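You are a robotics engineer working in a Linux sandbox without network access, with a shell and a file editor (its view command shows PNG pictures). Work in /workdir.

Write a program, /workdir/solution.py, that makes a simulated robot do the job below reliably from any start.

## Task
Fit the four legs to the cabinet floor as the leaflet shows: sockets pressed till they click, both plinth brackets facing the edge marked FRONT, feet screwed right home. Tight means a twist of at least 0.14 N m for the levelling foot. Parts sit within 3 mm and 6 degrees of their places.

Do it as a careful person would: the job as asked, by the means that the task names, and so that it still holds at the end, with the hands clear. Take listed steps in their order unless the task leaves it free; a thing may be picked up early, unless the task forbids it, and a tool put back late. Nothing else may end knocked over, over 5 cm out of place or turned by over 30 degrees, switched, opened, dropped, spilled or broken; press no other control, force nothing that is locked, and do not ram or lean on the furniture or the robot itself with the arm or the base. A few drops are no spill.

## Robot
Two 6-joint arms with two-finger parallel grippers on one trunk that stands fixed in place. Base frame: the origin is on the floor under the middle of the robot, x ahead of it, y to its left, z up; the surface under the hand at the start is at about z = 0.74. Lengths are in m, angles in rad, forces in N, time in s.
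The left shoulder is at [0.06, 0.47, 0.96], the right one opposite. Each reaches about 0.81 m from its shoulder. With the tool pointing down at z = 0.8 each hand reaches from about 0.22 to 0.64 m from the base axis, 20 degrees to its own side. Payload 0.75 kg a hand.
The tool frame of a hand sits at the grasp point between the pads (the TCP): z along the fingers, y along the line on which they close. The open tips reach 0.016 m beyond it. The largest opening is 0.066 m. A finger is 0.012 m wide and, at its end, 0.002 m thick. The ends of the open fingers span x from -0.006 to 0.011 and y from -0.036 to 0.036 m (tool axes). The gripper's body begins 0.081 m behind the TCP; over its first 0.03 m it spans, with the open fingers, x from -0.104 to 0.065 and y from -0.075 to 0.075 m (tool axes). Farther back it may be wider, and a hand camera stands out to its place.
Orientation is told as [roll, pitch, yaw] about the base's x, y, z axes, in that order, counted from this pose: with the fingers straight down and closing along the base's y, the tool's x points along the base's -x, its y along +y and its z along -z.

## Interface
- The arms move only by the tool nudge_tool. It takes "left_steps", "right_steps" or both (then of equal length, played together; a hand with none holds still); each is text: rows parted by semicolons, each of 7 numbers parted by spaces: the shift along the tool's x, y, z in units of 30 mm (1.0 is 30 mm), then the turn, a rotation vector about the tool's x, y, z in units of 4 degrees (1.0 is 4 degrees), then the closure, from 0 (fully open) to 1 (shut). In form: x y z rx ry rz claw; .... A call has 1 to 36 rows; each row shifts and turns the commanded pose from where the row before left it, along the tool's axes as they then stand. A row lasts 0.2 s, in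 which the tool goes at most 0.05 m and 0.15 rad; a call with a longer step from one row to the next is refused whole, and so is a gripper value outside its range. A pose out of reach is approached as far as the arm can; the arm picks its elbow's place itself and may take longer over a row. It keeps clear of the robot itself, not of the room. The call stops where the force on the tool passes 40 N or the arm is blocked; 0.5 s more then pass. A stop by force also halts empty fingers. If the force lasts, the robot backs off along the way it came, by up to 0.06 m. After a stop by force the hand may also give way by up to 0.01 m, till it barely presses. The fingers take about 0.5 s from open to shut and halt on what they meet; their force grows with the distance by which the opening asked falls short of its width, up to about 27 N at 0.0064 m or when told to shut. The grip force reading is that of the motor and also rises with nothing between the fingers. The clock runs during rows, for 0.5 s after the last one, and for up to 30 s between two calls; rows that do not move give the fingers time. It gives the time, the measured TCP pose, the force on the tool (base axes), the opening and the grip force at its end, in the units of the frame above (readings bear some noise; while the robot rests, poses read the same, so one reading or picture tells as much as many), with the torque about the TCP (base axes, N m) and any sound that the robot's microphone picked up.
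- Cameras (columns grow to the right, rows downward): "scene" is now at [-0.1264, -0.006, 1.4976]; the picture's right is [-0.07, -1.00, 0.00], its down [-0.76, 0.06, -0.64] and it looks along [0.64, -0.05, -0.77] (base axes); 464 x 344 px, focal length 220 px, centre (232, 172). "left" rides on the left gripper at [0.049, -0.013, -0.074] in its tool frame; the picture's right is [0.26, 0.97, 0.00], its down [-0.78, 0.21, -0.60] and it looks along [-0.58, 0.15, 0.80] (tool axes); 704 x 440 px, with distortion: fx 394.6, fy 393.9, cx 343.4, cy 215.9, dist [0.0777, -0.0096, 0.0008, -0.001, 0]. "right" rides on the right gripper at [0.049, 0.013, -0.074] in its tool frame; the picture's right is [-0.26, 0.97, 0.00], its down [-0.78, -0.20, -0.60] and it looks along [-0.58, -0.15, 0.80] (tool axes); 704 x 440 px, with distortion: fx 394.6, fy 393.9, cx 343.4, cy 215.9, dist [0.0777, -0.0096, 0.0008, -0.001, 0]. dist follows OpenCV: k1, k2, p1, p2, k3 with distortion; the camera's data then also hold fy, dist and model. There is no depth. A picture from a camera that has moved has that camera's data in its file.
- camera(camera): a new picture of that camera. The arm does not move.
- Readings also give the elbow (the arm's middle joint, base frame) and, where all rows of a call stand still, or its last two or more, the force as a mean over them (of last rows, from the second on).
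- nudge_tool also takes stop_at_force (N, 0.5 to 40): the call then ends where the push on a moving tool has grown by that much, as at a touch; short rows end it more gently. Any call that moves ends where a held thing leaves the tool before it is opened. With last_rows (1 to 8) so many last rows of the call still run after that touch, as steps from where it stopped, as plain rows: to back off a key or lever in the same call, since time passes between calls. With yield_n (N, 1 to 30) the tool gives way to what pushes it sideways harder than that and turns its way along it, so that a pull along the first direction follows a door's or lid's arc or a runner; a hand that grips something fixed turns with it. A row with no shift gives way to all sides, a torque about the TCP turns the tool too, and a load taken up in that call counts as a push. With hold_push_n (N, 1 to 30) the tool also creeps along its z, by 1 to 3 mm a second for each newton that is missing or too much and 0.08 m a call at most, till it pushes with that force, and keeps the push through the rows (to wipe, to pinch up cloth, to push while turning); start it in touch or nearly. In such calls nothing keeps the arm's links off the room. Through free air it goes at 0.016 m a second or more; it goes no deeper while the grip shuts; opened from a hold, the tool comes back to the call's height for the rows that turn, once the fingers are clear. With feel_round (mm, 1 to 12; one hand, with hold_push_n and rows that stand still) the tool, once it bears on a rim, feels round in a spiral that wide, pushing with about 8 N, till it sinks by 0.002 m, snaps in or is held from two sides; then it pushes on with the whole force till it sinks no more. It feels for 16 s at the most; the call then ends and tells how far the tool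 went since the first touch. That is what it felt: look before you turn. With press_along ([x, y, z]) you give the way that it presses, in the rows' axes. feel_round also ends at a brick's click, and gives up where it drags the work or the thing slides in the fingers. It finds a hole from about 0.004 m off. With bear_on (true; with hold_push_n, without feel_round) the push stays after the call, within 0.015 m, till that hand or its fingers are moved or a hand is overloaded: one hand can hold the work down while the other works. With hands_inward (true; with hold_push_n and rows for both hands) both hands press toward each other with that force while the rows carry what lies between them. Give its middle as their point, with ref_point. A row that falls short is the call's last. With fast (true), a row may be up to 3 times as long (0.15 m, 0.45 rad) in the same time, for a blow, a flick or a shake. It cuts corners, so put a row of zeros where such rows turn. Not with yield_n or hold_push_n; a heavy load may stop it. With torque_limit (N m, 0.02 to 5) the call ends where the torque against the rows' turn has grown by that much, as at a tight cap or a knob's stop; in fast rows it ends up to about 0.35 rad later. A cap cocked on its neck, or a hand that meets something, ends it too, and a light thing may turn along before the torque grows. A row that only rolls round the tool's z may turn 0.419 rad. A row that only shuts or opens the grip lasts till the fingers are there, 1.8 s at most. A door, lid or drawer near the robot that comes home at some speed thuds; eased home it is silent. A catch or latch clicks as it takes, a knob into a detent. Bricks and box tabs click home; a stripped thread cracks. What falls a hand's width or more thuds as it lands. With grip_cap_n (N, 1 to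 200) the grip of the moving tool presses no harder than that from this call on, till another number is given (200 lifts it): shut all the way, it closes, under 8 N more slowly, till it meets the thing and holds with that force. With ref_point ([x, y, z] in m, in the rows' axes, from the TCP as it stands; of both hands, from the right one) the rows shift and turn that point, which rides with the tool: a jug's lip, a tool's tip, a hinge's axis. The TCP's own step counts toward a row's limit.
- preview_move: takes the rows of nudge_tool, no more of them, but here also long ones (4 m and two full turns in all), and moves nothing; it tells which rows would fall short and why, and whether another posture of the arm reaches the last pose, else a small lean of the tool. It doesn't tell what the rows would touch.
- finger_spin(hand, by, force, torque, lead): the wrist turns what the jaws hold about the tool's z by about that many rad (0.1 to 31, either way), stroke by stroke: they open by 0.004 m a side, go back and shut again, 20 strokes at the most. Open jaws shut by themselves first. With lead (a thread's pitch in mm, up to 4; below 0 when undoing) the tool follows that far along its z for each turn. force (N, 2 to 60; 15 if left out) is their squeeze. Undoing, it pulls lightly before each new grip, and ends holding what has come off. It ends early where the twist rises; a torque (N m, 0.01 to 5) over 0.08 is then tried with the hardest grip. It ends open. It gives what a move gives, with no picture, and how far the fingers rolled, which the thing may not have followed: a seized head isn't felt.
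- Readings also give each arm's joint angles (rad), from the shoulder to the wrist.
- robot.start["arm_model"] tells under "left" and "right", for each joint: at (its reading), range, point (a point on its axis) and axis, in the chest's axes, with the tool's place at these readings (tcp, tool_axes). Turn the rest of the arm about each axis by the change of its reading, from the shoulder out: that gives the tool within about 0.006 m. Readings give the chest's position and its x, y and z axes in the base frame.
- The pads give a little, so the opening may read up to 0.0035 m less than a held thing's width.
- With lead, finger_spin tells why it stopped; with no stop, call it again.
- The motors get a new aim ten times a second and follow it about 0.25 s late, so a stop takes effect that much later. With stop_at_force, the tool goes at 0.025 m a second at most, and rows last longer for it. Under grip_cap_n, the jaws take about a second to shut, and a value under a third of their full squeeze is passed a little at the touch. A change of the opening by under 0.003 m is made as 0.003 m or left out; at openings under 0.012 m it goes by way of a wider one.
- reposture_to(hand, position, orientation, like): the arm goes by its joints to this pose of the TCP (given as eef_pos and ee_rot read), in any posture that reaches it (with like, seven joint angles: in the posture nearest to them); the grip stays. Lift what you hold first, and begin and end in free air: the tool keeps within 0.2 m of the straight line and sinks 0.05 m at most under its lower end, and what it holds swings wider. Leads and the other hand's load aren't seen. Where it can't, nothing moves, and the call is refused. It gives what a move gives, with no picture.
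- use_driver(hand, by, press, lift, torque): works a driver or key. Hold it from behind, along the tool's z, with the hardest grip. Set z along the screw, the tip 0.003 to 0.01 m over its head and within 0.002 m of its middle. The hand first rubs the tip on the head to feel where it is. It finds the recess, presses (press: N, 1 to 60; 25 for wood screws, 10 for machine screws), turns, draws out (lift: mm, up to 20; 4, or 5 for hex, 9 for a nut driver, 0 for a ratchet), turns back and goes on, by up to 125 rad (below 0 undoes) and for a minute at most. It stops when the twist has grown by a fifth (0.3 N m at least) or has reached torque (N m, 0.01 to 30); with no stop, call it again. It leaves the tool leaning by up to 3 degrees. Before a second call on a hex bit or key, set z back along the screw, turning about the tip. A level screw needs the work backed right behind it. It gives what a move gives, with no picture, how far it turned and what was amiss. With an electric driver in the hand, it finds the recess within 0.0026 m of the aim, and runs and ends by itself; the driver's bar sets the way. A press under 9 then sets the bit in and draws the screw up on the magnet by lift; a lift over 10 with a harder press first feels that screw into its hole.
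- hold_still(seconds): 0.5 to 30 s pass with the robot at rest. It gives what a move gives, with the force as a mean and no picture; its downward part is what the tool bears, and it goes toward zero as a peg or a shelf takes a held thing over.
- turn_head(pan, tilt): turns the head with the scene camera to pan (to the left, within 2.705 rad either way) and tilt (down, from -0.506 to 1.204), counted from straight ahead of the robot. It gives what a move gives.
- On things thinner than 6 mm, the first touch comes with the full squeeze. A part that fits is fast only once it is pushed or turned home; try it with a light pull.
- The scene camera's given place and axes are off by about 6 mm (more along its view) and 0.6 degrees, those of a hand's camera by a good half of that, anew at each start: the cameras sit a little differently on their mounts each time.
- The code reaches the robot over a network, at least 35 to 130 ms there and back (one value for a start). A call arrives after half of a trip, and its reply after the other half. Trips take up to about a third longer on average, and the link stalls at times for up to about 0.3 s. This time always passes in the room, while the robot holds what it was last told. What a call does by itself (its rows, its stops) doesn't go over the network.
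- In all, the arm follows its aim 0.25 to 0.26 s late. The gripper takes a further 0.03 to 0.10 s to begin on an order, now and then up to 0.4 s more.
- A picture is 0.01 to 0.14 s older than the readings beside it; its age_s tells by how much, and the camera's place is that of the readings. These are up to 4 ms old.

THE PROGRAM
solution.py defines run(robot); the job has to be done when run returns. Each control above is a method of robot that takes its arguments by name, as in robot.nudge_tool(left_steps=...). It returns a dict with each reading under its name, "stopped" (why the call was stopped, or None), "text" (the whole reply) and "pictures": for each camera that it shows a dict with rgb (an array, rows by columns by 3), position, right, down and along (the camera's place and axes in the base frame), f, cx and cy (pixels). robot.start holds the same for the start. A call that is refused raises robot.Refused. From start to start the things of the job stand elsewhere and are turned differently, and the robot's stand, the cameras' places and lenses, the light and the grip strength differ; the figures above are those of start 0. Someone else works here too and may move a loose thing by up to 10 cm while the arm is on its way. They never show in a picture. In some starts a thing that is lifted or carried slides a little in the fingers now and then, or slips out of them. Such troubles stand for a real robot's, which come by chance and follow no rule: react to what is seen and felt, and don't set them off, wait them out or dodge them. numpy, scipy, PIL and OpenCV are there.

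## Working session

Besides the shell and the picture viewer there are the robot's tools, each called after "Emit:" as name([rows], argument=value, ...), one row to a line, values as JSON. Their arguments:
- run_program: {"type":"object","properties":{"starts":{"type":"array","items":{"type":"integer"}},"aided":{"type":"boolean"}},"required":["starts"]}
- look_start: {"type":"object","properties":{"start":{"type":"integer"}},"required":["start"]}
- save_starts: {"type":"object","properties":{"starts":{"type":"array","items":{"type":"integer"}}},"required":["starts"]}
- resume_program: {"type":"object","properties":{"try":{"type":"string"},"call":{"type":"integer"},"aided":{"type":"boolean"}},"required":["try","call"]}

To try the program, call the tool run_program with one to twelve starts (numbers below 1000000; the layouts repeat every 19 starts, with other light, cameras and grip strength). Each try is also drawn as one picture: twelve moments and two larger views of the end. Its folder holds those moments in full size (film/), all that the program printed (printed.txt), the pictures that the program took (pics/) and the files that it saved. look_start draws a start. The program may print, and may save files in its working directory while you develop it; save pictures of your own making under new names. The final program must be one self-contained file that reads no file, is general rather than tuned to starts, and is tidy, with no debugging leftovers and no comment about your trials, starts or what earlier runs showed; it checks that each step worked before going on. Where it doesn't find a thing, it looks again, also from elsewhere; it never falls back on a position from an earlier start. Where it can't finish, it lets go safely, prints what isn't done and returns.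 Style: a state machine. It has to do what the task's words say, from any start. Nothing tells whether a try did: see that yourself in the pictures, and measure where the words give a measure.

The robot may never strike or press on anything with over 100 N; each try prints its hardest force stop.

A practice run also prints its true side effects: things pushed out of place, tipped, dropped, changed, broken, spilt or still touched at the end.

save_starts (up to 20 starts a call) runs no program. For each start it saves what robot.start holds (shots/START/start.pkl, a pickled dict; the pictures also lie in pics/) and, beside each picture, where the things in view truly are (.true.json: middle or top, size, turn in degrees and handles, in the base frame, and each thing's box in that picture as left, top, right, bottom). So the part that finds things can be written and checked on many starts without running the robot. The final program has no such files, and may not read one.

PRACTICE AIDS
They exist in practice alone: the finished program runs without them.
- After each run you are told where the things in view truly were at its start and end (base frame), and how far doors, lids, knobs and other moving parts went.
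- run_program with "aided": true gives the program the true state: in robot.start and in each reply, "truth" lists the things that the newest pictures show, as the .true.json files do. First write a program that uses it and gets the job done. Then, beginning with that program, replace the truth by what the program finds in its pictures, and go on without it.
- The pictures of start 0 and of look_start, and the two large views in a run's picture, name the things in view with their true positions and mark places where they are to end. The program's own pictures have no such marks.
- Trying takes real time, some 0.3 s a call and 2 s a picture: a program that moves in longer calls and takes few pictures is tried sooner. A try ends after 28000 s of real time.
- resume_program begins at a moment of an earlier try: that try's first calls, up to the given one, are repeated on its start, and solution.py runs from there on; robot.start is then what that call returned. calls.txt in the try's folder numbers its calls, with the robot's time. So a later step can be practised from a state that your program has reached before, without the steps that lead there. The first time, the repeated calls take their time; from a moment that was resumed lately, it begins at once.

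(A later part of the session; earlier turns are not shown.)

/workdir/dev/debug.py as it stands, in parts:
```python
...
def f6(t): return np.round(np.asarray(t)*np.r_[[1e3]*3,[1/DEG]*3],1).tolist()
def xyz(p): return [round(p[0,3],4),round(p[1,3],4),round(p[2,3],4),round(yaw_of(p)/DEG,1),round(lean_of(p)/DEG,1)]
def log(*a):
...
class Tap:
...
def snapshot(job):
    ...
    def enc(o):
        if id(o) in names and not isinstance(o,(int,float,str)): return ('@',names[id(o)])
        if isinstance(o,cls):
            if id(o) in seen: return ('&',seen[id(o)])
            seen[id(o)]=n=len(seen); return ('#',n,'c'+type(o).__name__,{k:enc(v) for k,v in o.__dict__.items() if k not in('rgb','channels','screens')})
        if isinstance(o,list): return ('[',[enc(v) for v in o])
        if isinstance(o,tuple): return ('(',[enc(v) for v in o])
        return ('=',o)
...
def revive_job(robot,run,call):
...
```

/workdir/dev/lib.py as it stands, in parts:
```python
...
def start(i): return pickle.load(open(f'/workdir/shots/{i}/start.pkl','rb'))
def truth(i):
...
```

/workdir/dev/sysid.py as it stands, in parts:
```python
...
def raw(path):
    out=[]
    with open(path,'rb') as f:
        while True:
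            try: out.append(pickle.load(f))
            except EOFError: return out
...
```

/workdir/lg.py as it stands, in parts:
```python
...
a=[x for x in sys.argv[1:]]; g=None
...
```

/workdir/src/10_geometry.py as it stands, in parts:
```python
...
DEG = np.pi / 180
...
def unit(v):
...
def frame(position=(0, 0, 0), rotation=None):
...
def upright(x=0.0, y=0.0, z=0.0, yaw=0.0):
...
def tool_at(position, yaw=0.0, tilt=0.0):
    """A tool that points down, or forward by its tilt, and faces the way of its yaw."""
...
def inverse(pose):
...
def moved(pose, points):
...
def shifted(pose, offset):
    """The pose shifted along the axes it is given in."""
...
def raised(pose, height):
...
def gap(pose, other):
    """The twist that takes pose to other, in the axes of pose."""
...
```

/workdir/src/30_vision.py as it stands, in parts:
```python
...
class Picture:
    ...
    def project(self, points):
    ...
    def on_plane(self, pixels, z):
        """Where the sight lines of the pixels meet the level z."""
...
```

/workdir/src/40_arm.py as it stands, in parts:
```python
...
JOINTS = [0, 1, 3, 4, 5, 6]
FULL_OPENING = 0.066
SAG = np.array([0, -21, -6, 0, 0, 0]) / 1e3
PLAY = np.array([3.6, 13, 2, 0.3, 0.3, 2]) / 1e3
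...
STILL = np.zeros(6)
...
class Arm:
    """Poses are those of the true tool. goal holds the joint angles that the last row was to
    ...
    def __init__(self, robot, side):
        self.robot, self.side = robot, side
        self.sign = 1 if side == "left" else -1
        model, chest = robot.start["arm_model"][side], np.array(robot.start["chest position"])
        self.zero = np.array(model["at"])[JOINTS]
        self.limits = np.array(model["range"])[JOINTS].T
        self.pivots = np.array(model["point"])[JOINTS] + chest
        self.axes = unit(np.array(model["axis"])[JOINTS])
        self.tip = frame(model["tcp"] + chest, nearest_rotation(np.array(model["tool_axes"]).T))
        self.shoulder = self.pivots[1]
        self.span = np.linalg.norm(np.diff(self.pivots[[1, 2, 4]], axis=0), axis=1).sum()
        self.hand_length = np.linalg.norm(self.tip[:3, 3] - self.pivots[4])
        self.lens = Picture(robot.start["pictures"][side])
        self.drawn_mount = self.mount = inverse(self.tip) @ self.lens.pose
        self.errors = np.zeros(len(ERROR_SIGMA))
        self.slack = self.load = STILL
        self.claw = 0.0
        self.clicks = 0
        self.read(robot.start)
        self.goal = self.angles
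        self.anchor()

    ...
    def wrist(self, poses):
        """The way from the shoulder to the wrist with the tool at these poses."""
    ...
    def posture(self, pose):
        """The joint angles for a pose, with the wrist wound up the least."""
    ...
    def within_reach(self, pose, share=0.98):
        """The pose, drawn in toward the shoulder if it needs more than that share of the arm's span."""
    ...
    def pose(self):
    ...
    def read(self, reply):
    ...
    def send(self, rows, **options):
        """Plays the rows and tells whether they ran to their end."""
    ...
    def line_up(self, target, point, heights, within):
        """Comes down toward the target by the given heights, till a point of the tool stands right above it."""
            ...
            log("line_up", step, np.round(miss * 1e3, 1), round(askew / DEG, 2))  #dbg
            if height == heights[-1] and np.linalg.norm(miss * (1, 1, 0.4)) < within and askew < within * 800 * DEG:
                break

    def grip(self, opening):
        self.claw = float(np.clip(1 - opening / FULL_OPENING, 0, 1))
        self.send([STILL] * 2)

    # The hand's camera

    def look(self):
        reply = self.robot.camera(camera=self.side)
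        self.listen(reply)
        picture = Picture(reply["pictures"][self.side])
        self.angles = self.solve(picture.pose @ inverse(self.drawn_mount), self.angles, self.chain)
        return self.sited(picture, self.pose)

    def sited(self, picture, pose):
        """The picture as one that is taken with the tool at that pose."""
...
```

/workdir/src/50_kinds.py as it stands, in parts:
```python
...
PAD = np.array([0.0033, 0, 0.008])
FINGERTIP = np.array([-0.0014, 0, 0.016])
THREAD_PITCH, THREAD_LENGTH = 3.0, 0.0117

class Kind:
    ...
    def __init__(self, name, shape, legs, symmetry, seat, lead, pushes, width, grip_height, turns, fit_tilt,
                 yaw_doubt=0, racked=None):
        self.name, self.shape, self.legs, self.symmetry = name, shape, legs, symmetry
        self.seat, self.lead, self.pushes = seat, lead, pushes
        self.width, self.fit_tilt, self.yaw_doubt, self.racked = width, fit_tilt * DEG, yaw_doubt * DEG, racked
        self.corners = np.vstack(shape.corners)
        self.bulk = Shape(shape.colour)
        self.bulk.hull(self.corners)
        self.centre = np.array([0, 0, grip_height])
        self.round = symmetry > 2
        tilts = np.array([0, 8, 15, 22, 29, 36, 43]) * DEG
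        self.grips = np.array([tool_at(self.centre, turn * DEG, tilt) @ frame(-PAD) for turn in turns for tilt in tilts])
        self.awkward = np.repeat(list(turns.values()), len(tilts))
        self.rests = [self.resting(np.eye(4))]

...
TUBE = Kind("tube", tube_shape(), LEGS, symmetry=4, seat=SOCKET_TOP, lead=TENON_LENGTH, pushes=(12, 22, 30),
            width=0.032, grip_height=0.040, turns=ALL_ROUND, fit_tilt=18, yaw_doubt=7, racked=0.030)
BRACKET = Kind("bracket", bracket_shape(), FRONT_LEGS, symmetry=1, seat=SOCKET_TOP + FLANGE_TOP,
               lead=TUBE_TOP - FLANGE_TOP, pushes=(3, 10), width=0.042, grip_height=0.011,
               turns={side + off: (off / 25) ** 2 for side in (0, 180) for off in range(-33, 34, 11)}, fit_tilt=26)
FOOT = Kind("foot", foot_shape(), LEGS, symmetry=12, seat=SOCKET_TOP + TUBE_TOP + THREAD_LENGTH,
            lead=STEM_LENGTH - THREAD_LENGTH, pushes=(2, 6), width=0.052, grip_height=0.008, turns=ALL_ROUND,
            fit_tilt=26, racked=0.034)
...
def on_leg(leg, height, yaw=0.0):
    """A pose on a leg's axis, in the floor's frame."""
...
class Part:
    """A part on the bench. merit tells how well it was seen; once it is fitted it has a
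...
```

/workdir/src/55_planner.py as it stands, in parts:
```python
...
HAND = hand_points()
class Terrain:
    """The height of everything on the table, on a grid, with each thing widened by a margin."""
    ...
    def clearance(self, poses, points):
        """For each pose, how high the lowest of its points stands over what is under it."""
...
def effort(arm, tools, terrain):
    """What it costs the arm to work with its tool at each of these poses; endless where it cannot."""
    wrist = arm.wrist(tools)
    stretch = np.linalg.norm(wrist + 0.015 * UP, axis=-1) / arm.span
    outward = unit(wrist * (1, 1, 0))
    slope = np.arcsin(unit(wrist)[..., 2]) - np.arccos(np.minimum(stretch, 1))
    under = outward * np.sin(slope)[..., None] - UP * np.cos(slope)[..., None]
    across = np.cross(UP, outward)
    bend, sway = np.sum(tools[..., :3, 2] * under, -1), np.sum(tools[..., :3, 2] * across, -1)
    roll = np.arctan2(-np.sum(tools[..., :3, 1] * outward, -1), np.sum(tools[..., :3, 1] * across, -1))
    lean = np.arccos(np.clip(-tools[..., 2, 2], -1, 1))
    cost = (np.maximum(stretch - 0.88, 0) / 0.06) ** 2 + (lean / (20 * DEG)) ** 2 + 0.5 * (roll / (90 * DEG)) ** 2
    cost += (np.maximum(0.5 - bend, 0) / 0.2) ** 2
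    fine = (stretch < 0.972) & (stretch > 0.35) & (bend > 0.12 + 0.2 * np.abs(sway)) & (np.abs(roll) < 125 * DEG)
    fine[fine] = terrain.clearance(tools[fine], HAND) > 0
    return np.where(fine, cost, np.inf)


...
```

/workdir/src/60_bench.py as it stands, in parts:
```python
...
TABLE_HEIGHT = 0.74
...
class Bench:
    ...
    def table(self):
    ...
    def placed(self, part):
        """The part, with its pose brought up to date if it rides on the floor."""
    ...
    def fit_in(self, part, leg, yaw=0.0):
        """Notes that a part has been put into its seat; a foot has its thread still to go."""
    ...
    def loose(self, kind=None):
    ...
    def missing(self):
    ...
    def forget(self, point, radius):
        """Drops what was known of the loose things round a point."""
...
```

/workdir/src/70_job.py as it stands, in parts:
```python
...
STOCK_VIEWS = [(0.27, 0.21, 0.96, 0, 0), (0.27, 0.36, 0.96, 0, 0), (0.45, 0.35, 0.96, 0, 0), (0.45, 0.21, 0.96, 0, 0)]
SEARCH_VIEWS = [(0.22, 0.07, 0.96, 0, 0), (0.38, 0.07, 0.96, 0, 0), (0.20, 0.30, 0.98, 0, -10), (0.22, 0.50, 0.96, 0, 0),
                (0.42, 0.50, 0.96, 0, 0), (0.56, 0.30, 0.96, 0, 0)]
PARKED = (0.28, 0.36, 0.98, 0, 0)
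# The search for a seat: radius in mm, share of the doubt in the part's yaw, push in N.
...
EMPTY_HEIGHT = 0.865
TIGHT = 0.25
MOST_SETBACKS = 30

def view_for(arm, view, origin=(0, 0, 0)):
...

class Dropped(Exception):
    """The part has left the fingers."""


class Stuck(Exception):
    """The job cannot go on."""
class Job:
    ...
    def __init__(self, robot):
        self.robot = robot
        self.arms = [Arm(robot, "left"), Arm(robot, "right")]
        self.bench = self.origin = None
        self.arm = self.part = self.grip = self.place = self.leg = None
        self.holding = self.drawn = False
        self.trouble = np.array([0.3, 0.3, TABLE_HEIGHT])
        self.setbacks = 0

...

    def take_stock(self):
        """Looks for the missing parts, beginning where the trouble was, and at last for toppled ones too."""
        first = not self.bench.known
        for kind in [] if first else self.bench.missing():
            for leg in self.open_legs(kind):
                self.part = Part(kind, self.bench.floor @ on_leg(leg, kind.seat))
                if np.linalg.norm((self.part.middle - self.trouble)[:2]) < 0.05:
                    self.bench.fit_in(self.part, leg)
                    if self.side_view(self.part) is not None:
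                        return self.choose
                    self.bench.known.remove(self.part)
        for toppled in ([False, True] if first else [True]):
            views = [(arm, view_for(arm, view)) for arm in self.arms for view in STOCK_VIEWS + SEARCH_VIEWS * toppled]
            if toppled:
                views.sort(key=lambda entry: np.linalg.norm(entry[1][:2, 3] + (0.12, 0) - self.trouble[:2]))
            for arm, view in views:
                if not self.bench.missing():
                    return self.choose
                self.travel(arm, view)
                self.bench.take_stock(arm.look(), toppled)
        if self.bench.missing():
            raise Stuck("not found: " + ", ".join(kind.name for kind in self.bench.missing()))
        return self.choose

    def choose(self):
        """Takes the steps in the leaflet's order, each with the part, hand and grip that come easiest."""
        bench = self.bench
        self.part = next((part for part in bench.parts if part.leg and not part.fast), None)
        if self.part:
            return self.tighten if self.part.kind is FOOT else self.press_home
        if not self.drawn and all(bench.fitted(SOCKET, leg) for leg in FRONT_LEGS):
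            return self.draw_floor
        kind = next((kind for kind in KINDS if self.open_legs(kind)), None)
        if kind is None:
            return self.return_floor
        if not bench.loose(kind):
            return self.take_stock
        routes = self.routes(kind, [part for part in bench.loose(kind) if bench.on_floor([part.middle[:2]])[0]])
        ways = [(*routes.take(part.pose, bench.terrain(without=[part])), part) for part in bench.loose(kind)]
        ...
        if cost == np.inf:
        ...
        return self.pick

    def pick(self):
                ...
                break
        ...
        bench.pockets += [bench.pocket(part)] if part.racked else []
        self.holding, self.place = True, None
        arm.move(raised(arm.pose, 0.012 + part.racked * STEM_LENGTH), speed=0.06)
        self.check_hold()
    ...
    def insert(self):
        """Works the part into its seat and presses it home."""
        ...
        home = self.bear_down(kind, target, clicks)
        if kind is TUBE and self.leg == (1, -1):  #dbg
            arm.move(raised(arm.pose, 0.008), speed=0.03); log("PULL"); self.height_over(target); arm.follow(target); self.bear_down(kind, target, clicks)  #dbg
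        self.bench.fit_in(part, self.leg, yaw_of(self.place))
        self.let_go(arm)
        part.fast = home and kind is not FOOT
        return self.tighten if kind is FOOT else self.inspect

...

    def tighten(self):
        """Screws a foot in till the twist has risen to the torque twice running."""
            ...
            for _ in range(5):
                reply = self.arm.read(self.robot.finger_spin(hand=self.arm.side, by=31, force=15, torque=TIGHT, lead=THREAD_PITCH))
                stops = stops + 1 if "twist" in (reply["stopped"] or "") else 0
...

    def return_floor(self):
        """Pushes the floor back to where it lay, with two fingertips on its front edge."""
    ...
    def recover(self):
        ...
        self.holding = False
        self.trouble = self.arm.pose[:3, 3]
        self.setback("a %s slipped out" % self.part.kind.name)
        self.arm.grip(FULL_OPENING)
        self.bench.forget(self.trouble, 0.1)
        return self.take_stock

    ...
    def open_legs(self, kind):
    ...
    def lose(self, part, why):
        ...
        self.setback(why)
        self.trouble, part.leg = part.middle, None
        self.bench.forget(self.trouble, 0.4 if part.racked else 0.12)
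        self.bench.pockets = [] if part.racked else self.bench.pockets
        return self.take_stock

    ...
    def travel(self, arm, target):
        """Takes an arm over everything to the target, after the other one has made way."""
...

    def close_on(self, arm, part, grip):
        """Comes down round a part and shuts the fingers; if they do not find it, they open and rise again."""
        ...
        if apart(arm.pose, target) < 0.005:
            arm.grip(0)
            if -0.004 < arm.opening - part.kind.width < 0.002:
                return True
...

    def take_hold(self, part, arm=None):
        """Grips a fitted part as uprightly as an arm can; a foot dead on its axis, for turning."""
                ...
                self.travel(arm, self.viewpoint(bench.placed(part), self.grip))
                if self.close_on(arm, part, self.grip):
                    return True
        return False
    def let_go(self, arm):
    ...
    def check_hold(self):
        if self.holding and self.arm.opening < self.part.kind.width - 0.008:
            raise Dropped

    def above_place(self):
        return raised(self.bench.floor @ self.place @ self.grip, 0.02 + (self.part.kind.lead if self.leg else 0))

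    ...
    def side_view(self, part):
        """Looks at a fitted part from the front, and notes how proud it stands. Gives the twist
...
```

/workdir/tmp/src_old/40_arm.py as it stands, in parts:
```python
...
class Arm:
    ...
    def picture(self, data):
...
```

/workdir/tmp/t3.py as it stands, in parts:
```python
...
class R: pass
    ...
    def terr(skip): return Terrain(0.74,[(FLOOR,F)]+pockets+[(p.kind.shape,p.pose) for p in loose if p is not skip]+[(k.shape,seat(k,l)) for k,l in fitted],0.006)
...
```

View /workdir/tmp/m.png

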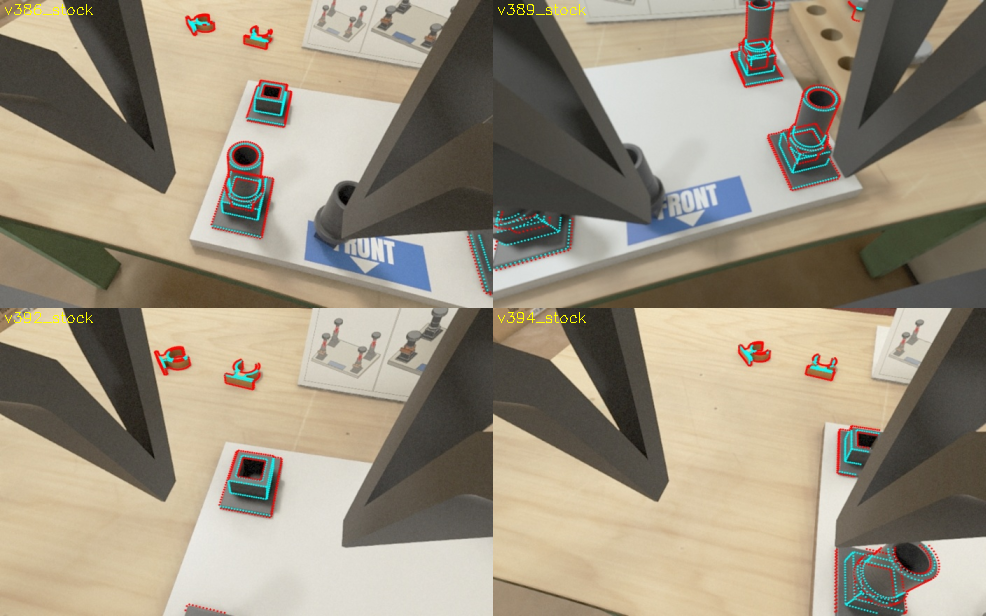

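```bash
cd /workdir && cat > tmp/q.py <<'E'
import sys; sys.path.insert(0,'dev')
from lib import *
class R: pass
r=R(); r.start=start(7); a=Arm(r,'left'); print(a.limits, a.span, a.hand_length, a.axes[5]@a.tip[:3,2], moved(inverse(a.tip),a.pivots[5]))
f=open('runs/034_start7/raw.pkl','rb'); L=[]
try:
    while 1: L.append(pickle.load(f))
except EOFError: pass
for n in [403,405,407,408,409,442,443,444,445,446]:
    d=L[n][2]
    if 'left_joint angles' in d: a.read(d); print(n,d['left_joint angles'],round(np.linalg.norm(a.wrist(a.pose))/a.span,3),d['left_eef_pos'],d['left_wrist_force'])
E
python3 tmp/q.py; python3 lg.py 034 7 412 484 -g "chosen|close_on|short|place|down|held" | cut -c1-200; grep -l "out of reach" runs/03[34]*/log.txt; grep -h "chosen bracket" runs/03[34]*/log.txt | sed 's/[()]//g'
```

```text
[[-3.0543 -1.8151  0.0349 -3.0543 -1.8326 -3.0543]
 [ 3.0543  1.2217  3.1067  3.0543  2.1991  3.0543]] 0.6059455718664882 0.19973887954026376 -0.9999997048605622 [ 0.0001  0.     -0.095 ]
403 [0.372, 1.196, 0.0, 0.712, -0.532, 0.557, 0.815] 0.966 [0.7445, 0.2603, 0.7734] [-6.6, 2.5, 2.3]
405 [0.372, 1.201, 0.0, 0.698, -0.536, 0.55, 0.815] 0.968 [0.7479, 0.2595, 0.7762] [-9.3, 2.9, 3.6]
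407 [0.372, 1.206, 0.0, 0.712, -0.559, 0.534, 0.834] 0.966 [0.747, 0.2604, 0.7707] [-3.5, 1.5, 3.1]
408 [0.372, 1.204, 0.0, 0.716, -0.552, 0.534, 0.831] 0.966 [0.7459, 0.2605, 0.769] [-6.7, 2.3, 4.3]
409 [0.37, 1.204, 0.0, 0.716, -0.55, 0.536, 0.827] 0.966 [0.7456, 0.2605, 0.7687] [-9.7, 4.5, 4.3]
442 [0.37, 1.203, 0.0, 0.693, -0.539, 0.548, 0.815] 0.969 [0.7493, 0.2601, 0.7774] [-5.8, 3.0, 3.2]
443 [0.37, 1.206, 0.0, 0.728, -0.572, 0.527, 0.859] 0.964 [0.7447, 0.263, 0.7641] [-3.2, 0.0, 3.3]
444 [0.37, 1.206, 0.0, 0.728, -0.572, 0.527, 0.859] 0.964 [0.7446, 0.2631, 0.764] [-2.8, 2.1, 3.0]
445 [0.37, 1.206, 0.0, 0.726, -0.56, 0.532, 0.846] 0.965 [0.7441, 0.2627, 0.7638] [-3.3, 1.3, 3.6]
446 [0.37, 1.201, 0.0, 0.73, -0.546, 0.55, 0.829] 0.964 [0.7417, 0.2636, 0.7643] [1.9, -1.1, 2.1]
412 chosen bracket left 16.2 [0.7453 0.2753 0.7399 15.2 0.0] tilt 43
#418 612.1s left=2 [0.7465 0.2584 0.7735] [-9.4 4.6 3.7] 0.0658 left hand out of reach approached as far as the arm can: row 1 row 1: joint 2 at its end 1 is at the shoulder; short by 0.008 m and 0.01
#420 613.9s left=2 [0.745 0.2577 0.768] [-3.8 1.5 3.8] 0.0658 left hand out of reach approached as far as the arm can: row 1 row 1: joint 2 at its end 1 is at the shoulder; short by 0.005 m and 0.017 
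420 close_on [-2.5 -3.1 -3.8 0.6 -0.6 0.3]
424 chosen bracket left 16.2 [0.745 0.2752 0.7399 15.4 0.0] tilt 43
#432 629.6s left=2 [0.7458 0.2599 0.7691] [-6.2 3.4 4.2] 0.0658 left hand out of reach approached as far as the arm can: row 1 row 1: joint 2 at its end 1 is at the shoulder; short by 0.005 m and 0.01
432 close_on [-4.4 -0.8 -3.5 0.5 -0.7 -0.0]
436 chosen bracket left 16.2 [0.7451 0.2754 0.7399 15.1 0.0] tilt 43
#442 643.6s left=2 [0.7493 0.2601 0.7774] [-5.8 3.0 3.2] 0.0658 left hand out of reach approached as far as the arm can: row 1 row 1: joint 2 at its end 1 is at the shoulder; short by 0.008 m and 0.01
#444 645.3s left=2 [0.7446 0.2631 0.764] [-2.8 2.1 3.0] 0.0658 left hand out of reach approached as far as the arm can: row 1 row 1: joint 2 at its end 1 is at the shoulder; short by 0.005 m and 0.017
444 close_on [0.1 2.3 -0.9 0 -0.5 -0.4]
447 held bracket 0.69 96 [-1.7 0.4 0.9 0.4 0 2.8] 0.0409
447 held bracket 0.66 97 [-1.9 0.4 0.9 0.5 0.1 3.0] 0.0409
447 place 9.4 None [-0.1 -0.035 0 15.0 0.0]
449 held bracket 0.67 99 [1.2 -0.1 -1.1 0.1 1.1 -0.5] 0.0409
449 held bracket 0.7 100 [1.2 -0.1 -1.2 0 1.1 -0.7] 0.0409
==450 set_down bracket left None
454 down [1.2 -0.8 -0.3 -0.1 -0.1 0.2] [-0.5  3.8  4.9]
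456 chosen bracket right 0.3 [0.3254 -0.0351 0.7579 14.3 0.0] tilt 0
463 close_on [-0.8 0.6 -0.3 -0.4 -0.1 0.3]
466 held bracket 0.73 113 [-1.0 -0.1 0.1 -0.5 -0.4 0.2] 0.0395
466 place 0.2 -1 -1 [-0.085 -0.135 0.04 0 0.0]
468 held bracket 0.67 92 [0 0 -0.9 -0.1 0.5 -0.5] 0.0395
468 held bracket 0.68 93 [0 0 -0.9 -0.1 0.5 -0.5] 0.0395
484 chosen foot right 0 [0.4037 -0.3622 0.7742 -8.2 0.0] tilt 0
runs/034_start7/log.txt
chosen bracket left 4.6 [0.6371, 0.2295, 0.74, 30.0, 0.0] tilt 15
chosen bracket left 14.4 [0.7199, 0.2881, 0.74, -69.5, 0.0] tilt 36
chosen bracket right 0.5 [0.344, -0.0528, 0.7578, -22.2, 0.0] tilt 0
chosen bracket left 7.5 [0.7079, 0.3654, 0.7394, -52.2, 0.0] tilt 22
chosen bracket left 11.0 [0.6964, 0.2832, 0.7394, 32.7, 0.0] tilt 29
chosen bracket right 0.3 [0.3152, -0.0698, 0.7584, -3.1, 0.0] tilt 0
chosen bracket left 4.6 [0.619, 0.2078, 0.7393, 41.2, 0.0] tilt 15
chosen bracket left 7.9 [0.6752, 0.2962, 0.7393, -29.6, 0.0] tilt 22
chosen bracket right 0.4 [0.3483, -0.0267, 0.7585, -12.3, 0.0] tilt 0
chosen bracket left 6.2 [0.6814, 0.2713, 0.74, 15.5, 0.0] tilt 22
chosen bracket left 8.8 [0.708, 0.3771, 0.74, -15.1, 0.0] tilt 22
chosen bracket right 0.4 [0.3209, -0.0354, 0.7581, -1.8, 0.0] tilt 0
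chosen bracket left 3.9 [0.6703, 0.2973, 0.7402, -19.4, 0.0] tilt 15
chosen bracket left 16.1 [0.7454, 0.2754, 0.7402, 14.6, 0.0] tilt 43
chosen bracket left 16.2 [0.7453, 0.2753, 0.7399, 15.2, 0.0] tilt 43
chosen bracket left 16.2 [0.745, 0.2752, 0.7399, 15.4, 0.0] tilt 43
chosen bracket left 16.2 [0.7451, 0.2754, 0.7399, 15.1, 0.0] tilt 43
chosen bracket right 0.3 [0.3254, -0.0351, 0.7579, 14.3, 0.0] tilt 0
```

```bash
cd /workdir && cat > tmp/q.py <<'E'
import sys; sys.path.insert(0,'dev')
from lib import *
class R: pass
r=R(); r.start=start(7); a=Arm(r,'left')
P=upright(0.7454,0.2754,0.74,14.6*DEG); terr=Terrain(0.74,[],0.006)
for tilt in (29,36,43,50,57):
    for turn in (-33,-22,0):
        T=P@tool_at(BRACKET.centre,turn*DEG,tilt*DEG)@frame(-PAD); q=a.posture(T); w=a.wrist(T); st=np.linalg.norm(w)/a.span
        print(tilt,turn,round(st,3),np.round(q,3),'elev',round(np.arcsin(unit(w)[2])+np.arccos(min(st,1))+q[1],3),'clear',round(terr.clearance(T,HAND),4),effort(a,T[None],terr))
out=[]
for s in range(19):
    out.append([(round(np.hypot(t['centre'][0]-0.06,t['centre'][1]-0.47),3)) for t in truth(s) if 'bracket' in t['name']])
print(out); print(a.shoulder,a.pivots[0])
E
python3 tmp/q.py
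```

```text
29 -33 1.015 [ 0.269  1.222  0.035  0.026  1.337 -0.052] elev 1.18 clear 0.0016 [inf]
29 -22 1.017 [ 0.299  1.222  0.035 -0.085  1.323  0.169] elev 1.18 clear 0.0016 [inf]
29 0 1.041 [ 0.355  1.222  0.101 -0.298  1.168  0.664] elev 1.181 clear 0.0016 [inf]
36 -33 0.981 [ 0.267  1.222  0.59   0.05   0.68  -0.084] elev 1.352 clear 0.0016 [inf]
36 -22 0.983 [ 0.306  1.222  0.569 -0.16   0.703  0.265] elev 1.34 clear 0.0016 [inf]
36 0 1.013 [ 0.375  1.222  0.282 -0.425  0.977  0.779] elev 1.158 clear 0.0016 [inf]
43 -33 0.95 [ 0.265  1.157  0.828  0.096  0.41  -0.13 ] elev 1.378 clear 0.0017 [6.214]
43 -22 0.953 [ 0.312  1.166  0.81  -0.294  0.441  0.4  ] elev 1.378 clear 0.0017 [6.2647]
43 0 0.989 [ 0.395  1.222  0.539 -0.63   0.774  0.987] elev 1.282 clear 0.0017 [inf]
50 -33 0.925 [ 0.263  1.119  0.976  0.248  0.181 -0.282] elev 1.379 clear 0.002 [9.4656]
50 -22 0.928 [ 0.318  1.127  0.959 -0.648  0.24   0.756] elev 1.379 clear 0.002 [9.3108]
50 0 0.969 [ 0.413  1.222  0.701 -0.901  0.649  1.257] elev 1.348 clear 0.002 [8.8226]
57 -33 0.905 [ 0.262  1.11   1.077  2.221  0.062 -2.255] elev 1.379 clear -0.0063 [inf]
57 -22 0.908 [ 0.323  1.117  1.059 -1.696  0.163  1.803] elev 1.379 clear -0.0063 [inf]
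57 0 0.954 [ 0.43   1.222  0.806 -1.223  0.599  1.575] elev 1.365 clear -0.0063 [inf]
[[np.float64(0.621), np.float64(0.682)], [np.float64(0.639), np.float64(0.639)], [np.float64(0.674), np.float64(0.642)], [np.float64(0.655), np.float64(0.647)], [np.float64(0.653), np.float64(0.65)], [np.float64(0.611), np.float64(0.628)], [np.float64(0.651), np.float64(0.623)], [np.float64(0.714), np.float64(0.635)], [np.float64(0.607), np.float64(0.689)], [np.float64(0.675), np.float64(0.677)], [np.float64(0.668), np.float64(0.703)], [np.float64(0.655), np.float64(0.653)], [np.float64(0.702), np.float64(0.668)], [np.float64(0.63), np.float64(0.628)], [np.float64(0.617), np.float64(0.637)], [np.float64(0.653), np.float64(0.585)], [np.float64(0.639), np.float64(0.645)], [np.float64(0.68), np.float64(0.616)], [np.float64(0.693), np.float64(0.597)]]
[0.06   0.4697 0.9599] [0.06   0.4697 0.9118]
```

```bash
cd /workdir && python3 - <<'E'
p='src/70_job.py'; s=open(p).read()
def between(a,b,new):
    global s
    i=s.index(a); j=s.index(b,i); s=s[:i]+new+s[j:]
between("        if kind is TUBE and self.leg == (1, -1):  #dbg","        self.bench.fit_in(part, self.leg","")
between("    def tighten(self):","    def return_floor",'''    def screw_in(self):
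        """Runs a foot down nearly all of its thread, in long strokes with a light grip."""
        foot = self.part
        if not self.take_hold(foot, squeeze=LIGHT_SQUEEZE):
            return self.inspect
        arm, start = self.arm, self.grip @ upright(yaw=-STROKE / 2)
        room = STROKE / 2
        while foot.proud > 0.0012:
            turn = min(room, (foot.proud - 0.001) / THREAD_PITCH * 2 * np.pi)
            free = arm.roll(turn, torque_limit=0.15)
            foot.proud -= turn * THREAD_PITCH / (2 * np.pi)
            log("stroke", round(turn, 2), free, f6(gap(self.bench.placed(foot).pose @ start, arm.pose)))  #dbg
            arm.grip(FULL_OPENING)
            if not free or foot.proud < 0.0012:
                break
            arm.roll(room - STROKE - turn)
            arm.line_up(self.bench.placed(foot).pose @ start, PAD, (0, 0, 0), 0.002)
            arm.grip(0, LIGHT_SQUEEZE)
            room = STROKE
        arm.grip(FULL_OPENING)
        return self.tighten

    def tighten(self):
        """Turns the foot on, with the hand centred anew each time, till it has twice withstood the torque."""
        foot, arm, stops = self.part, self.arm, 0
        for _ in range(8):
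            arm.line_up(self.bench.floor @ foot.place @ self.grip, PAD, (0.002,) * 4, 0.002)
            reply = arm.read(self.robot.finger_spin(hand=arm.side, by=2, force=15, torque=TIGHT, lead=THREAD_PITCH))
            log("spun", f6(gap(self.bench.floor @ foot.place @ self.grip, arm.pose)))  #dbg
            arm.grip(FULL_OPENING)
            stops = stops + 1 if "twist" in (reply["stopped"] or "") else 0
            if stops == 2:
                break
        foot.fast, foot.proud = stops == 2, 0.0
        self.let_go(arm)
        return self.inspect

''')
s=s.replace("return self.tighten if self.part.kind is FOOT else self.press_home","return self.screw_in if self.part.kind is FOOT else self.press_home")
s=s.replace("return self.tighten if kind is FOOT else self.inspect","return self.screw_in if kind is FOOT else self.inspect")
s=s.replace("TIGHT = 0.25\n","STROKE, LIGHT_SQUEEZE, TIGHT = 4.1, 8, 0.25\n")
s=s.replace("def take_hold(self, part, arm=None):","def take_hold(self, part, arm=None, squeeze=FULL_SQUEEZE):").replace("if self.close_on(arm, part, self.grip):\n                    return True","if self.close_on(arm, part, self.grip, squeeze):\n                    return True")
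s=s.replace("def close_on(self, arm, part, grip):","def close_on(self, arm, part, grip, squeeze=FULL_SQUEEZE):").replace("            arm.grip(0)\n            if -0.004","            arm.grip(0, squeeze)\n            if -0.004")
# search
between("    def take_stock(self):","    def choose(self):",'''    def take_stock(self):
        """Finds the parts where they are laid out."""
        for arm in self.arms:
            for view in STOCK_VIEWS:
                if self.bench.missing():
                    self.travel(arm, view_for(arm, view))
                    self.bench.take_stock(arm.look())
        return self.search if self.bench.missing() else self.choose

    def search(self):
        """Looks for missing parts however they lie: first where the trouble was, then all over the table."""
        bench = self.bench
        for kind in bench.missing():
            for leg in self.open_legs(kind):
                part = Part(kind, bench.floor @ on_leg(leg, kind.seat))
                if any(np.linalg.norm((part.middle - spot)[:2]) < 0.05 for spot in self.trouble):
                    bench.fit_in(part, leg)
                    if self.side_view(part) is None:
                        bench.known.remove(part)
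        spots = np.mgrid[bench.edge + 0.05:0.82:0.14, -0.56:0.57:0.14].reshape(2, -1).T
        spots = sorted(spots, key=lambda spot: min((np.linalg.norm(spot - near[:2]) for near in self.trouble), default=0))
        for spot, yaw in [(spot, yaw) for yaw in (0, 40, -40) for spot in self.trouble] + [(spot, 0) for spot in spots]:
            if not bench.missing():
                return self.choose
            arm = self.arms[int(spot[1] < 0)]
            self.travel(arm, view_of(arm, spot, yaw * DEG))
            bench.take_stock(arm.look(), toppled=True)
        if bench.missing():
            raise Stuck("not found: " + ", ".join(kind.name for kind in bench.missing()))
        return self.choose

''')
s=s.replace('''        if not bench.loose(kind):
            return self.take_stock''','''        if not bench.loose(kind):
            return self.search''')
s=s.replace('''        self.trouble = self.arm.pose[:3, 3]
''','''        self.trouble = [self.last_held, self.arm.pose[:3, 3]]
''').replace('''        self.bench.forget(self.trouble, 0.1)
        return self.take_stock''','''        for spot in self.trouble:
            self.bench.forget(spot, 0.1)
        return self.search''')
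s=s.replace('''        self.trouble, part.leg = part.middle, None
        self.bench.forget(self.trouble, 0.4 if part.racked else 0.12)
        self.bench.pockets = [] if part.racked else self.bench.pockets
        return self.take_stock''','''        self.trouble, part.leg = [part.middle], None
        self.bench.forget(part.middle, 0.4 if part.racked else 0.12)
        self.bench.pockets = [] if part.racked else self.bench.pockets
        return self.search''')
s=s.replace("        self.trouble = np.array([0.3, 0.3, TABLE_HEIGHT])\n","        self.trouble, self.last_held = [], None\n")
s=s.replace('''            raise Dropped

''','''            raise Dropped
        self.last_held = self.arm.pose[:3, 3] if self.holding else None

''').replace("self.holding, self.place = True, None\n","self.holding, self.place, self.last_held = True, None, part.middle\n")
between("SEARCH_VIEWS =","PARKED =","")
s=s.replace('''class Dropped(Exception):''','''def view_of(arm, spot, yaw):
    """A pose from which the hand's camera has a spot of the table in the middle of its picture."""
    view = tool_at((0, 0, 0.95), yaw - arm.sign * 15 * DEG)
    middle = arm.sited(arm.lens, view).on_plane(arm.lens.centre, TABLE_HEIGHT)[0]
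    view = shifted(view, (*(spot[:2] - middle[:2]), 0))
    return arm.within_reach(shifted(view, (max(0.19 - view[0, 3], 0), 0, 0)), 0.95)


class Dropped(Exception):''')
open(p,'w').write(s)

p='src/40_arm.py'; s=open(p).read()
between("    def grip(self, opening):","    # The hand's camera",'''    def roll(self, angle, **options):
        """Turns the tool about its own axis, by its last joint alone."""
        count = int(abs(angle) / 0.415) + 1
        return self.send([np.r_[0, 0, 0, 0, 0, angle / count]] * count + [STILL], **options)

    def grip(self, opening, squeeze=FULL_SQUEEZE):
        self.claw = float(np.clip(1 - opening / FULL_OPENING, 0, 1))
        self.send([STILL] * 2, grip_cap_n=squeeze)

''')
s=s.replace("FULL_OPENING = 0.066\n","FULL_OPENING, FULL_SQUEEZE = 0.066, 200\n")
s=s.replace("        self.hand_length =","        self.lowest_rise = np.arcsin(unit(self.pivots[2] - self.shoulder)[2]) - (self.limits[1, 1] - self.zero[1])\n        self.hand_length =")
open(p,'w').write(s)

p='src/55_planner.py'; s=open(p).read()
s=s.replace('''    slope = np.arcsin(unit(wrist)[..., 2]) - np.arccos(np.minimum(stretch, 1))
''','''    rise, fold = np.arcsin(unit(wrist)[..., 2]), np.arccos(np.minimum(stretch, 1))
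    slope, shoulder_room = rise - fold, rise + fold - arm.lowest_rise
''').replace('''    cost += (np.maximum(0.5 - bend, 0) / 0.2) ** 2
''','''    cost += (np.maximum(0.5 - bend, 0) / 0.2) ** 2 + (np.maximum(0.11 - shoulder_room, 0) / 0.03) ** 2
''').replace("fine = (stretch < 0.972) & (stretch > 0.35) & (bend > 0.12 + 0.2 * np.abs(sway)) & (np.abs(roll) < 125 * DEG)","fine = (stretch < 0.972) & (stretch > 0.35) & (shoulder_room > 0) & (bend > 0.12 + 0.2 * np.abs(sway)) & (np.abs(roll) < 125 * DEG)")
open(p,'w').write(s)
p='src/50_kinds.py'; s=open(p).read()
s=s.replace("THREAD_PITCH, THREAD_LENGTH = 3.0, 0.0117","THREAD_PITCH, THREAD_LENGTH = 0.003, 0.0117").replace("[0, 8, 15, 22, 29, 36, 43]","[0, 8, 15, 22, 29, 36, 43, 50]")
open(p,'w').write(s)
p='src/70_job.py'; s=open(p).read()
s=s.replace("lead=THREAD_PITCH))","lead=1e3 * THREAD_PITCH))")
open(p,'w').write(s)
E
cat > tmp/q.py <<'E'
import sys; sys.path.insert(0,'dev')
from lib import *
class R: pass
r=R(); r.start=start(7); a=Arm(r,'left'); print(a.lowest_rise, 1.378-1.2217, a.pivots)
P=upright(0.7454,0.2754,0.74,14.6*DEG); terr=Terrain(0.74,[],0.006)
c=effort(a,P@BRACKET.grips,terr)+BRACKET.awkward
for i in np.argsort(c)[:4]: print(round(c[i],1),a.posture(P@BRACKET.grips[i]),round(np.arccos(-BRACKET.grips[i][2,2])/DEG))
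for h in 'left','right':
    a=Arm(r,h); v=view_of(a,np.array([0.4,0.1]),0); p=a.sited(a.lens,v); print(xyz(v), p.pose[:3,2], p.project(np.array([[0.4,0.1,0.74]])))
E
python3 tmp/q.py
```

```text
0.1531791332389998 0.15629999999999988 [[0.06   0.4697 0.9118]
 [0.06   0.4697 0.9599]
 [0.1381 0.3727 1.2393]
 [0.2632 0.2173 1.225 ]
 [0.3258 0.1396 1.2178]
 [0.3245 0.1413 1.1131]]
9.2 [ 0.3117  1.1659  0.8095 -0.2937  0.4415  0.4003] 43
9.4 [ 0.2653  1.1572  0.8276  0.0957  0.4095 -0.1297] 43
10.1 [ 0.3176  1.1268  0.9593 -0.6483  0.2396  0.7555] 50
11.1 [ 0.3686  1.1669  0.8742 -0.8915  0.424   1.1329] 50
[np.float64(0.2399), np.float64(0.0998), np.float64(0.95), np.float64(0.0), np.float64(180.0)] [ 0.5967 -0.0016 -0.8025] [[343.4 215.9]]
[np.float64(0.2245), np.float64(0.0477), np.float64(0.95), np.float64(0.0), np.float64(180.0)] [ 0.5965  0.0021 -0.8026] [[398.4962 230.0739]]
```

```bash
cd /workdir && python3 - <<'E'
p='src/40_arm.py'; s=open(p).read()
s=s.replace('''    def grip(self, opening, squeeze''','''    def centre_on(self, target):
        """Rolls the open hand round to a pose on its own axis, and makes up for its drift."""
        self.roll((self.posture(target) - self.angles)[5] * np.sign(self.axes[5] @ self.tip[:3, 2]))
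        self.line_up(target, np.zeros(3), (0, 0, 0, 0), 0.002)

    def grip(self, opening, squeeze''')
open(p,'w').write(s)
p='src/70_job.py'; s=open(p).read()
s=s.replace('''            arm.roll(room - STROKE - turn)
            arm.line_up(self.bench.placed(foot).pose @ start, PAD, (0, 0, 0), 0.002)
''','''            arm.centre_on(self.bench.placed(foot).pose @ start)
''').replace("            arm.line_up(self.bench.floor @ foot.place @ self.grip, PAD, (0.002,) * 4, 0.002)\n","            arm.centre_on(raised(self.bench.floor @ foot.place @ self.grip, 0.002))\n")
s=s.replace('''            room = STROKE
        arm.grip(FULL_OPENING)
''','''            room = STROKE
''').replace("        while foot.proud > 0.0012:\n            turn = min(room, (foot.proud - 0.001) / THREAD_PITCH * 2 * np.pi)","        while True:\n            turn = np.clip((foot.proud - 0.001) / THREAD_PITCH * 2 * np.pi, 0, room)")
s=s.replace('''            if not free or foot.proud < 0.0012:
                break
''','''            if not free or foot.proud < 0.0012:
                return self.tighten
''').replace('''            room = STROKE
        return self.tighten
''','''            room = STROKE
''')
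open(p,'w').write(s)
E
python3 build.py dev; python3 lg.py 034 7 484 560 -g "^==" | head -20; ls runs/034_start7/k5* runs/034_start7/k7*
```

```text
dev 2001 lines
==484 choose bracket right -1 -1
==484 pick foot right -1 -1
==492 carry foot right -1 -1
==495 insert foot right -1 -1
==507 tighten foot right -1 -1
==519 inspect foot right -1 -1
==521 choose foot right -1 -1
==521 pick foot right -1 -1
==529 carry foot right -1 -1
==532 insert foot right 1 -1
==545 tighten foot right 1 -1
==559 inspect foot right 1 -1
runs/034_start7/k521_job.pkl
runs/034_start7/k561_job.pkl
runs/034_start7/k574_job.pkl
runs/034_start7/k591_job.pkl
runs/034_start7/k704_job.pkl
```

```bash
cd /workdir && cat > tmp/rs.py <<'E'
def run(robot):
    robot=Tap(robot); job,state=revive_job(robot,RUN,CALL)
    for a in job.arms: a.lowest_rise=0.1532
    job.trouble=[] if not isinstance(job.trouble,list) else job.trouble
    job.first=state; job.run()
E
rs(){ (echo "RUN='$1'; CALL=$2"; cat tmp/rs.py) > tmp/rsa.py; python3 build.py dev tmp/rsa.py; }; declare -f rs > rs.sh; rs 034_start7 521
```

```text
dev 2010 lines
```

Emit:
resume_program(try="034_start7", call=521, aided=true)

```text
start 7: the program crashed; ended at 871 s after 0 calls; force stops 0; side effects: none; picture: runs/035_start7/film.png
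truly, at the start (base frame, m): cabinet floor middle [0.537, -0.022, 0.749], turned -98.0 degrees; leg tube middle [0.419, -0.285, 0.788], turned -99.0 degrees; leg tube middle [0.493, -0.297, 0.788], turned -99.0 degrees; leg tube middle [0.567, -0.309, 0.788], turned -99.0 degrees; leg tube middle [0.641, -0.322, 0.788], turned -99.0 degrees; plinth bracket middle [0.743, 0.262, 0.748], turned -75.0 degrees; plinth bracket middle [0.669, 0.291, 0.748], turned -111.0 degrees; leg socket middle [0.443, 0.24, 0.76], turned -67.0 degrees; levelling foot middle [0.405, -0.368, 0.767], turned -99.0 degrees; leg socket middle [0.433, 0.365, 0.76], turned -82.0 degrees; levelling foot middle [0.479, -0.38, 0.767], turned -99.0 degrees; leg socket middle [0.556, 0.236, 0.76], turned -107.0 degrees; levelling foot middle [0.553, -0.392, 0.767], turned -99.0 degrees; leg socket middle [0.532, 0.339, 0.76], turned -90.0 degrees; levelling foot middle [0.627, -0.404, 0.767], turned -99.0 degrees; leg rack middle [0.523, -0.345, 0.754], turned -99.0 degrees
truly, at the end (base frame, m): cabinet floor middle [0.428, -0.007, 0.749], turned -92.0 degrees; leg tube middle [0.339, -0.14, 0.807], turned -91.0 degrees; leg tube middle [0.509, -0.145, 0.806], turned -92.0 degrees; leg tube middle [0.348, 0.13, 0.806], turned -2.0 degrees; leg tube middle [0.517, 0.126, 0.807], turned -2.0 degrees; plinth bracket middle [0.331, -0.139, 0.806], turned -94.0 degrees; plinth bracket middle [0.339, 0.13, 0.806], turned -93.0 degrees; leg socket middle [0.339, -0.139, 0.768], turned -92.0 degrees; levelling foot middle [0.339, -0.139, 0.842], turned -57.0 degrees; leg socket middle [0.509, -0.145, 0.767], turned 88.0 degrees; levelling foot middle [0.479, -0.38, 0.767], turned -99.0 degrees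; leg socket middle [0.347, 0.13, 0.767], turned -92.0 degrees; levelling foot middle [0.553, -0.392, 0.767], turned -99.0 degrees; leg socket middle [0.517, 0.125, 0.768], turned -92.0 degrees; levelling foot middle [0.627, -0.404, 0.767], turned -99.0 degrees; leg rack middle [0.523, -0.345, 0.754], turned -99.0 degrees
Traceback (most recent call last):
  File "solution.py", line 1459, in run
    self.checkpoint(state)  #dbg
    ~~~~~~~~~~~~~~~^^^^^^^
  File "solution.py", line 1473, in checkpoint
    if state.__name__ in ("choose", "recover"): keep("job", (state.__name__, snapshot(self)))  #dbg
                                                ~~~~^^^^^^^^^^^^^^^^^^^^^^^^^^^^^^^^^^^^^^^^^
  File "solution.py", line 153, in keep
    if _LOG[0] is not None: pickle.dump(obj,open('k%03d_%s.pkl'%(_N[0],tag),'wb'))
                            ~~~~~~~~~~~^^^^^^^^^^^^^^^^^^^^^^^^^^^^^^^^^^^^^^^^^^^
_pickle.PicklingError: Can't pickle <class '<run_path>.Job'>: import of module '<run_path>' failed

During handling of the above exception, another exception occurred:

Traceback (most recent call last):
  File "solution.py", line 2008, in run
    job.first=state; job.run()
                     ~~~~~~~^^
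  File "solution.py", line 1464, in run
    except (Stuck, self.robot.Refused) as reason:
                   ^^^^^^^^^^^^^^^^^^
AttributeError: 'NoneType' object has no attribute 'Refused'
```

```bash
cd /workdir && sed -i "s/if k not in('rgb','channels','screens')/if k not in('rgb','channels','screens','first')/" dev/debug.py && . ./rs.sh && rs 034_start7 521
```

```text
dev 2010 lines
```

Emit:
resume_program(try="034_start7", call=521, aided=true)

```text
start 7: the program ran to its end; ended at 1428 s after 292 calls; force stops 0; side effects: none; picture: runs/036_start7/film.png
truly, at the start (base frame, m): cabinet floor middle [0.537, -0.022, 0.749], turned -98.0 degrees; leg tube middle [0.419, -0.285, 0.788], turned -99.0 degrees; leg tube middle [0.493, -0.297, 0.788], turned -99.0 degrees; leg tube middle [0.567, -0.309, 0.788], turned -99.0 degrees; leg tube middle [0.641, -0.322, 0.788], turned -99.0 degrees; plinth bracket middle [0.743, 0.262, 0.748], turned -75.0 degrees; plinth bracket middle [0.669, 0.291, 0.748], turned -111.0 degrees; leg socket middle [0.443, 0.24, 0.76], turned -67.0 degrees; levelling foot middle [0.405, -0.368, 0.767], turned -99.0 degrees; leg socket middle [0.433, 0.365, 0.76], turned -82.0 degrees; levelling foot middle [0.479, -0.38, 0.767], turned -99.0 degrees; leg socket middle [0.556, 0.236, 0.76], turned -107.0 degrees; levelling foot middle [0.553, -0.392, 0.767], turned -99.0 degrees; leg socket middle [0.532, 0.339, 0.76], turned -90.0 degrees; levelling foot middle [0.627, -0.404, 0.767], turned -99.0 degrees; leg rack middle [0.523, -0.345, 0.754], turned -99.0 degrees
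truly, at the end (base frame, m): cabinet floor middle [0.504, -0.008, 0.749], turned -90.0 degrees; leg tube middle [0.418, -0.143, 0.807], turned -90.0 degrees; leg tube middle [0.588, -0.144, 0.806], turned -89.0 degrees; leg tube middle [0.419, 0.126, 0.807], turned 0.0 degrees; leg tube middle [0.589, 0.126, 0.807], turned 0.0 degrees; plinth bracket middle [0.41, -0.143, 0.806], turned -92.0 degrees; plinth bracket middle [0.411, 0.127, 0.806], turned -90.0 degrees; leg socket middle [0.418, -0.143, 0.768], turned -90.0 degrees; levelling foot middle [0.418, -0.143, 0.842], turned -56.0 degrees; leg socket middle [0.588, -0.144, 0.767], turned 90.0 degrees; levelling foot middle [0.588, -0.144, 0.842], turned -59.0 degrees; leg socket middle [0.419, 0.127, 0.768], turned -90.0 degrees; levelling foot middle [0.419, 0.126, 0.842], turned -90.0 degrees; leg socket middle [0.589, 0.126, 0.768], turned -90.0 degrees; levelling foot middle [0.589, 0.126, 0.842], turned -30.0 degrees; leg rack middle [0.523, -0.345, 0.754], turned -99.0 degrees
All four legs are fitted.
```

```bash
cd /workdir; python3 lg.py 036 7 -g "SETB|spun|^side|stroke|#.* finger |squared|==.*(ret|squ)|stopped" | sed 's/hand=.*lead=3.0//; s/the twist at the wrist rose to the torque asked for/TW/' | cut -c1-170
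```

```text
556 stroke 2.05 True [2.2 -1.1 2.5 0.1 -0.3 -125.3]
561 stroke 4.1 True [-0.1 -1.9 -1.0 -0.3 0.1 -126.2]
566 stroke 4.1 True [0.6 -1.0 -4.6 -0.3 -0.1 -125.6]
571 stroke 4.1 True [1.0 -1.7 -4.4 -0.6 0.3 -125.9]
576 stroke 4.1 True [2.2 -0.5 1.2 -0.5 -0.1 -125.5]
582 stroke 3.96 True [0.9 -0.1 -2.0 -0.1 -0.1 -133.8]
586 spun [-3.7 -0.3 -2.4 0.1 -0.3 113.7]
#590 1001.2s finger  [0.5108 -0.1468 0.8579] [-0.3 0 0.8] 0.0661 fingers rolled: 0.873 strokes: 2 stopped: TW
590 spun [-1.0 0.1 -3.1 0.1 0 5.1]
#595 1017.0s finger  [0.5101 -0.1477 0.8571] [-1.7 -1.0 -0.8] 0.0647 fingers rolled: 0.087 strokes: 2 stopped: TW
595 spun [0 -0.3 -2.3 0.3 0 10.9]
600 side foot 0.86 126 [-2.3 1.8 1.3 -0.1 -0.1 -0.0]
652 stroke 2.05 True [0.3 -1.2 -0.2 0.5 0 -125.6]
657 stroke 4.1 True [-1.1 -2.5 -1.5 -0.2 0.2 -126.6]
662 stroke 4.1 True [0.0 -0.8 -1.9 0.1 -0.2 -125.6]
667 stroke 4.1 True [-1.0 -2.7 -2.4 0 0.3 -126.0]
672 stroke 4.1 True [0.1 -1.3 -1.7 0 -0.1 -126.0]
677 stroke 3.96 True [-0.4 -1.8 -2.3 0.3 0.1 -133.8]
681 spun [-0.9 -0.2 -1.0 0.1 0.1 114.0]
#685 1171.7s finger  [0.3438 0.1216 0.8547] [-0.5 -1.1 0.8] 0.0644 fingers rolled: 0.663 strokes: 2 stopped: TW
685 spun [-1.2 0.5 -0.3 1.0 -0.3 19.2]
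#689 1186.9s finger  [0.343 0.124 0.855] [0.1 0.4 -0.5] 0.0658 fingers rolled: 0 strokes: 2 stopped: TW
689 spun [1.1 1.6 -0.8 0.2 0.5 6.6]
694 side foot 0.8 127 [-1.3 -0.7 0.9 0 -0.3 0.0]
743 stroke 2.05 True [-1.0 -2.6 2.8 0.2 -0.2 -125.7]
748 stroke 4.1 True [0.4 -0.1 -3.7 0.1 0 -125.5]
754 stroke 4.1 True [-2.2 -4.1 1.5 -0.1 -0.3 -125.9]
761 stroke 4.1 True [-0.3 -2.3 2.2 0.2 -0.6 -125.7]
766 stroke 4.1 True [-1.2 -1.7 -5.2 -0.1 0.3 -126.0]
771 stroke 3.96 True [0.3 -0.7 0.3 -0.1 -0.1 -133.8]
775 spun [-2.7 0.1 -3.9 -0.5 0 114.0]
#779 1356.4s finger  [0.5166 0.1174 0.8582] [-1.9 1.4 -0.2] 0.0655 fingers rolled: 0.663 strokes: 2 stopped: TW
779 spun [-3.2 0.1 -3.9 -0.1 0.1 18.1]
#783 1376.1s finger  [0.5145 0.1193 0.8501] [-2.7 2.2 0.0] 0.0655 fingers rolled: 0.017 strokes: 2 stopped: TW
783 spun [-0.3 0.5 4.3 0 -0.4 6.9]
788 side foot 0.84 128 [-1.4 2.0 1.0 -0.2 -0.1 -0.0]
==788 return_floor None left 1 1
==797 square_brackets None left 1 1
800 side bracket 0.77 82 [2.6 -0.2 -0.9 0.1 0 -5.3]
805 squared [-1.4 0.2 0.2 -0.2 0.2 0.5] [-2.2  2.5  0.6]
809 side bracket 0.76 75 [2.6 0 -1.0 0.2 0 -0.2]
812 side bracket 0.86 78 [1.9 0.2 -0.6 0.1 -0.1 -2.0]
```

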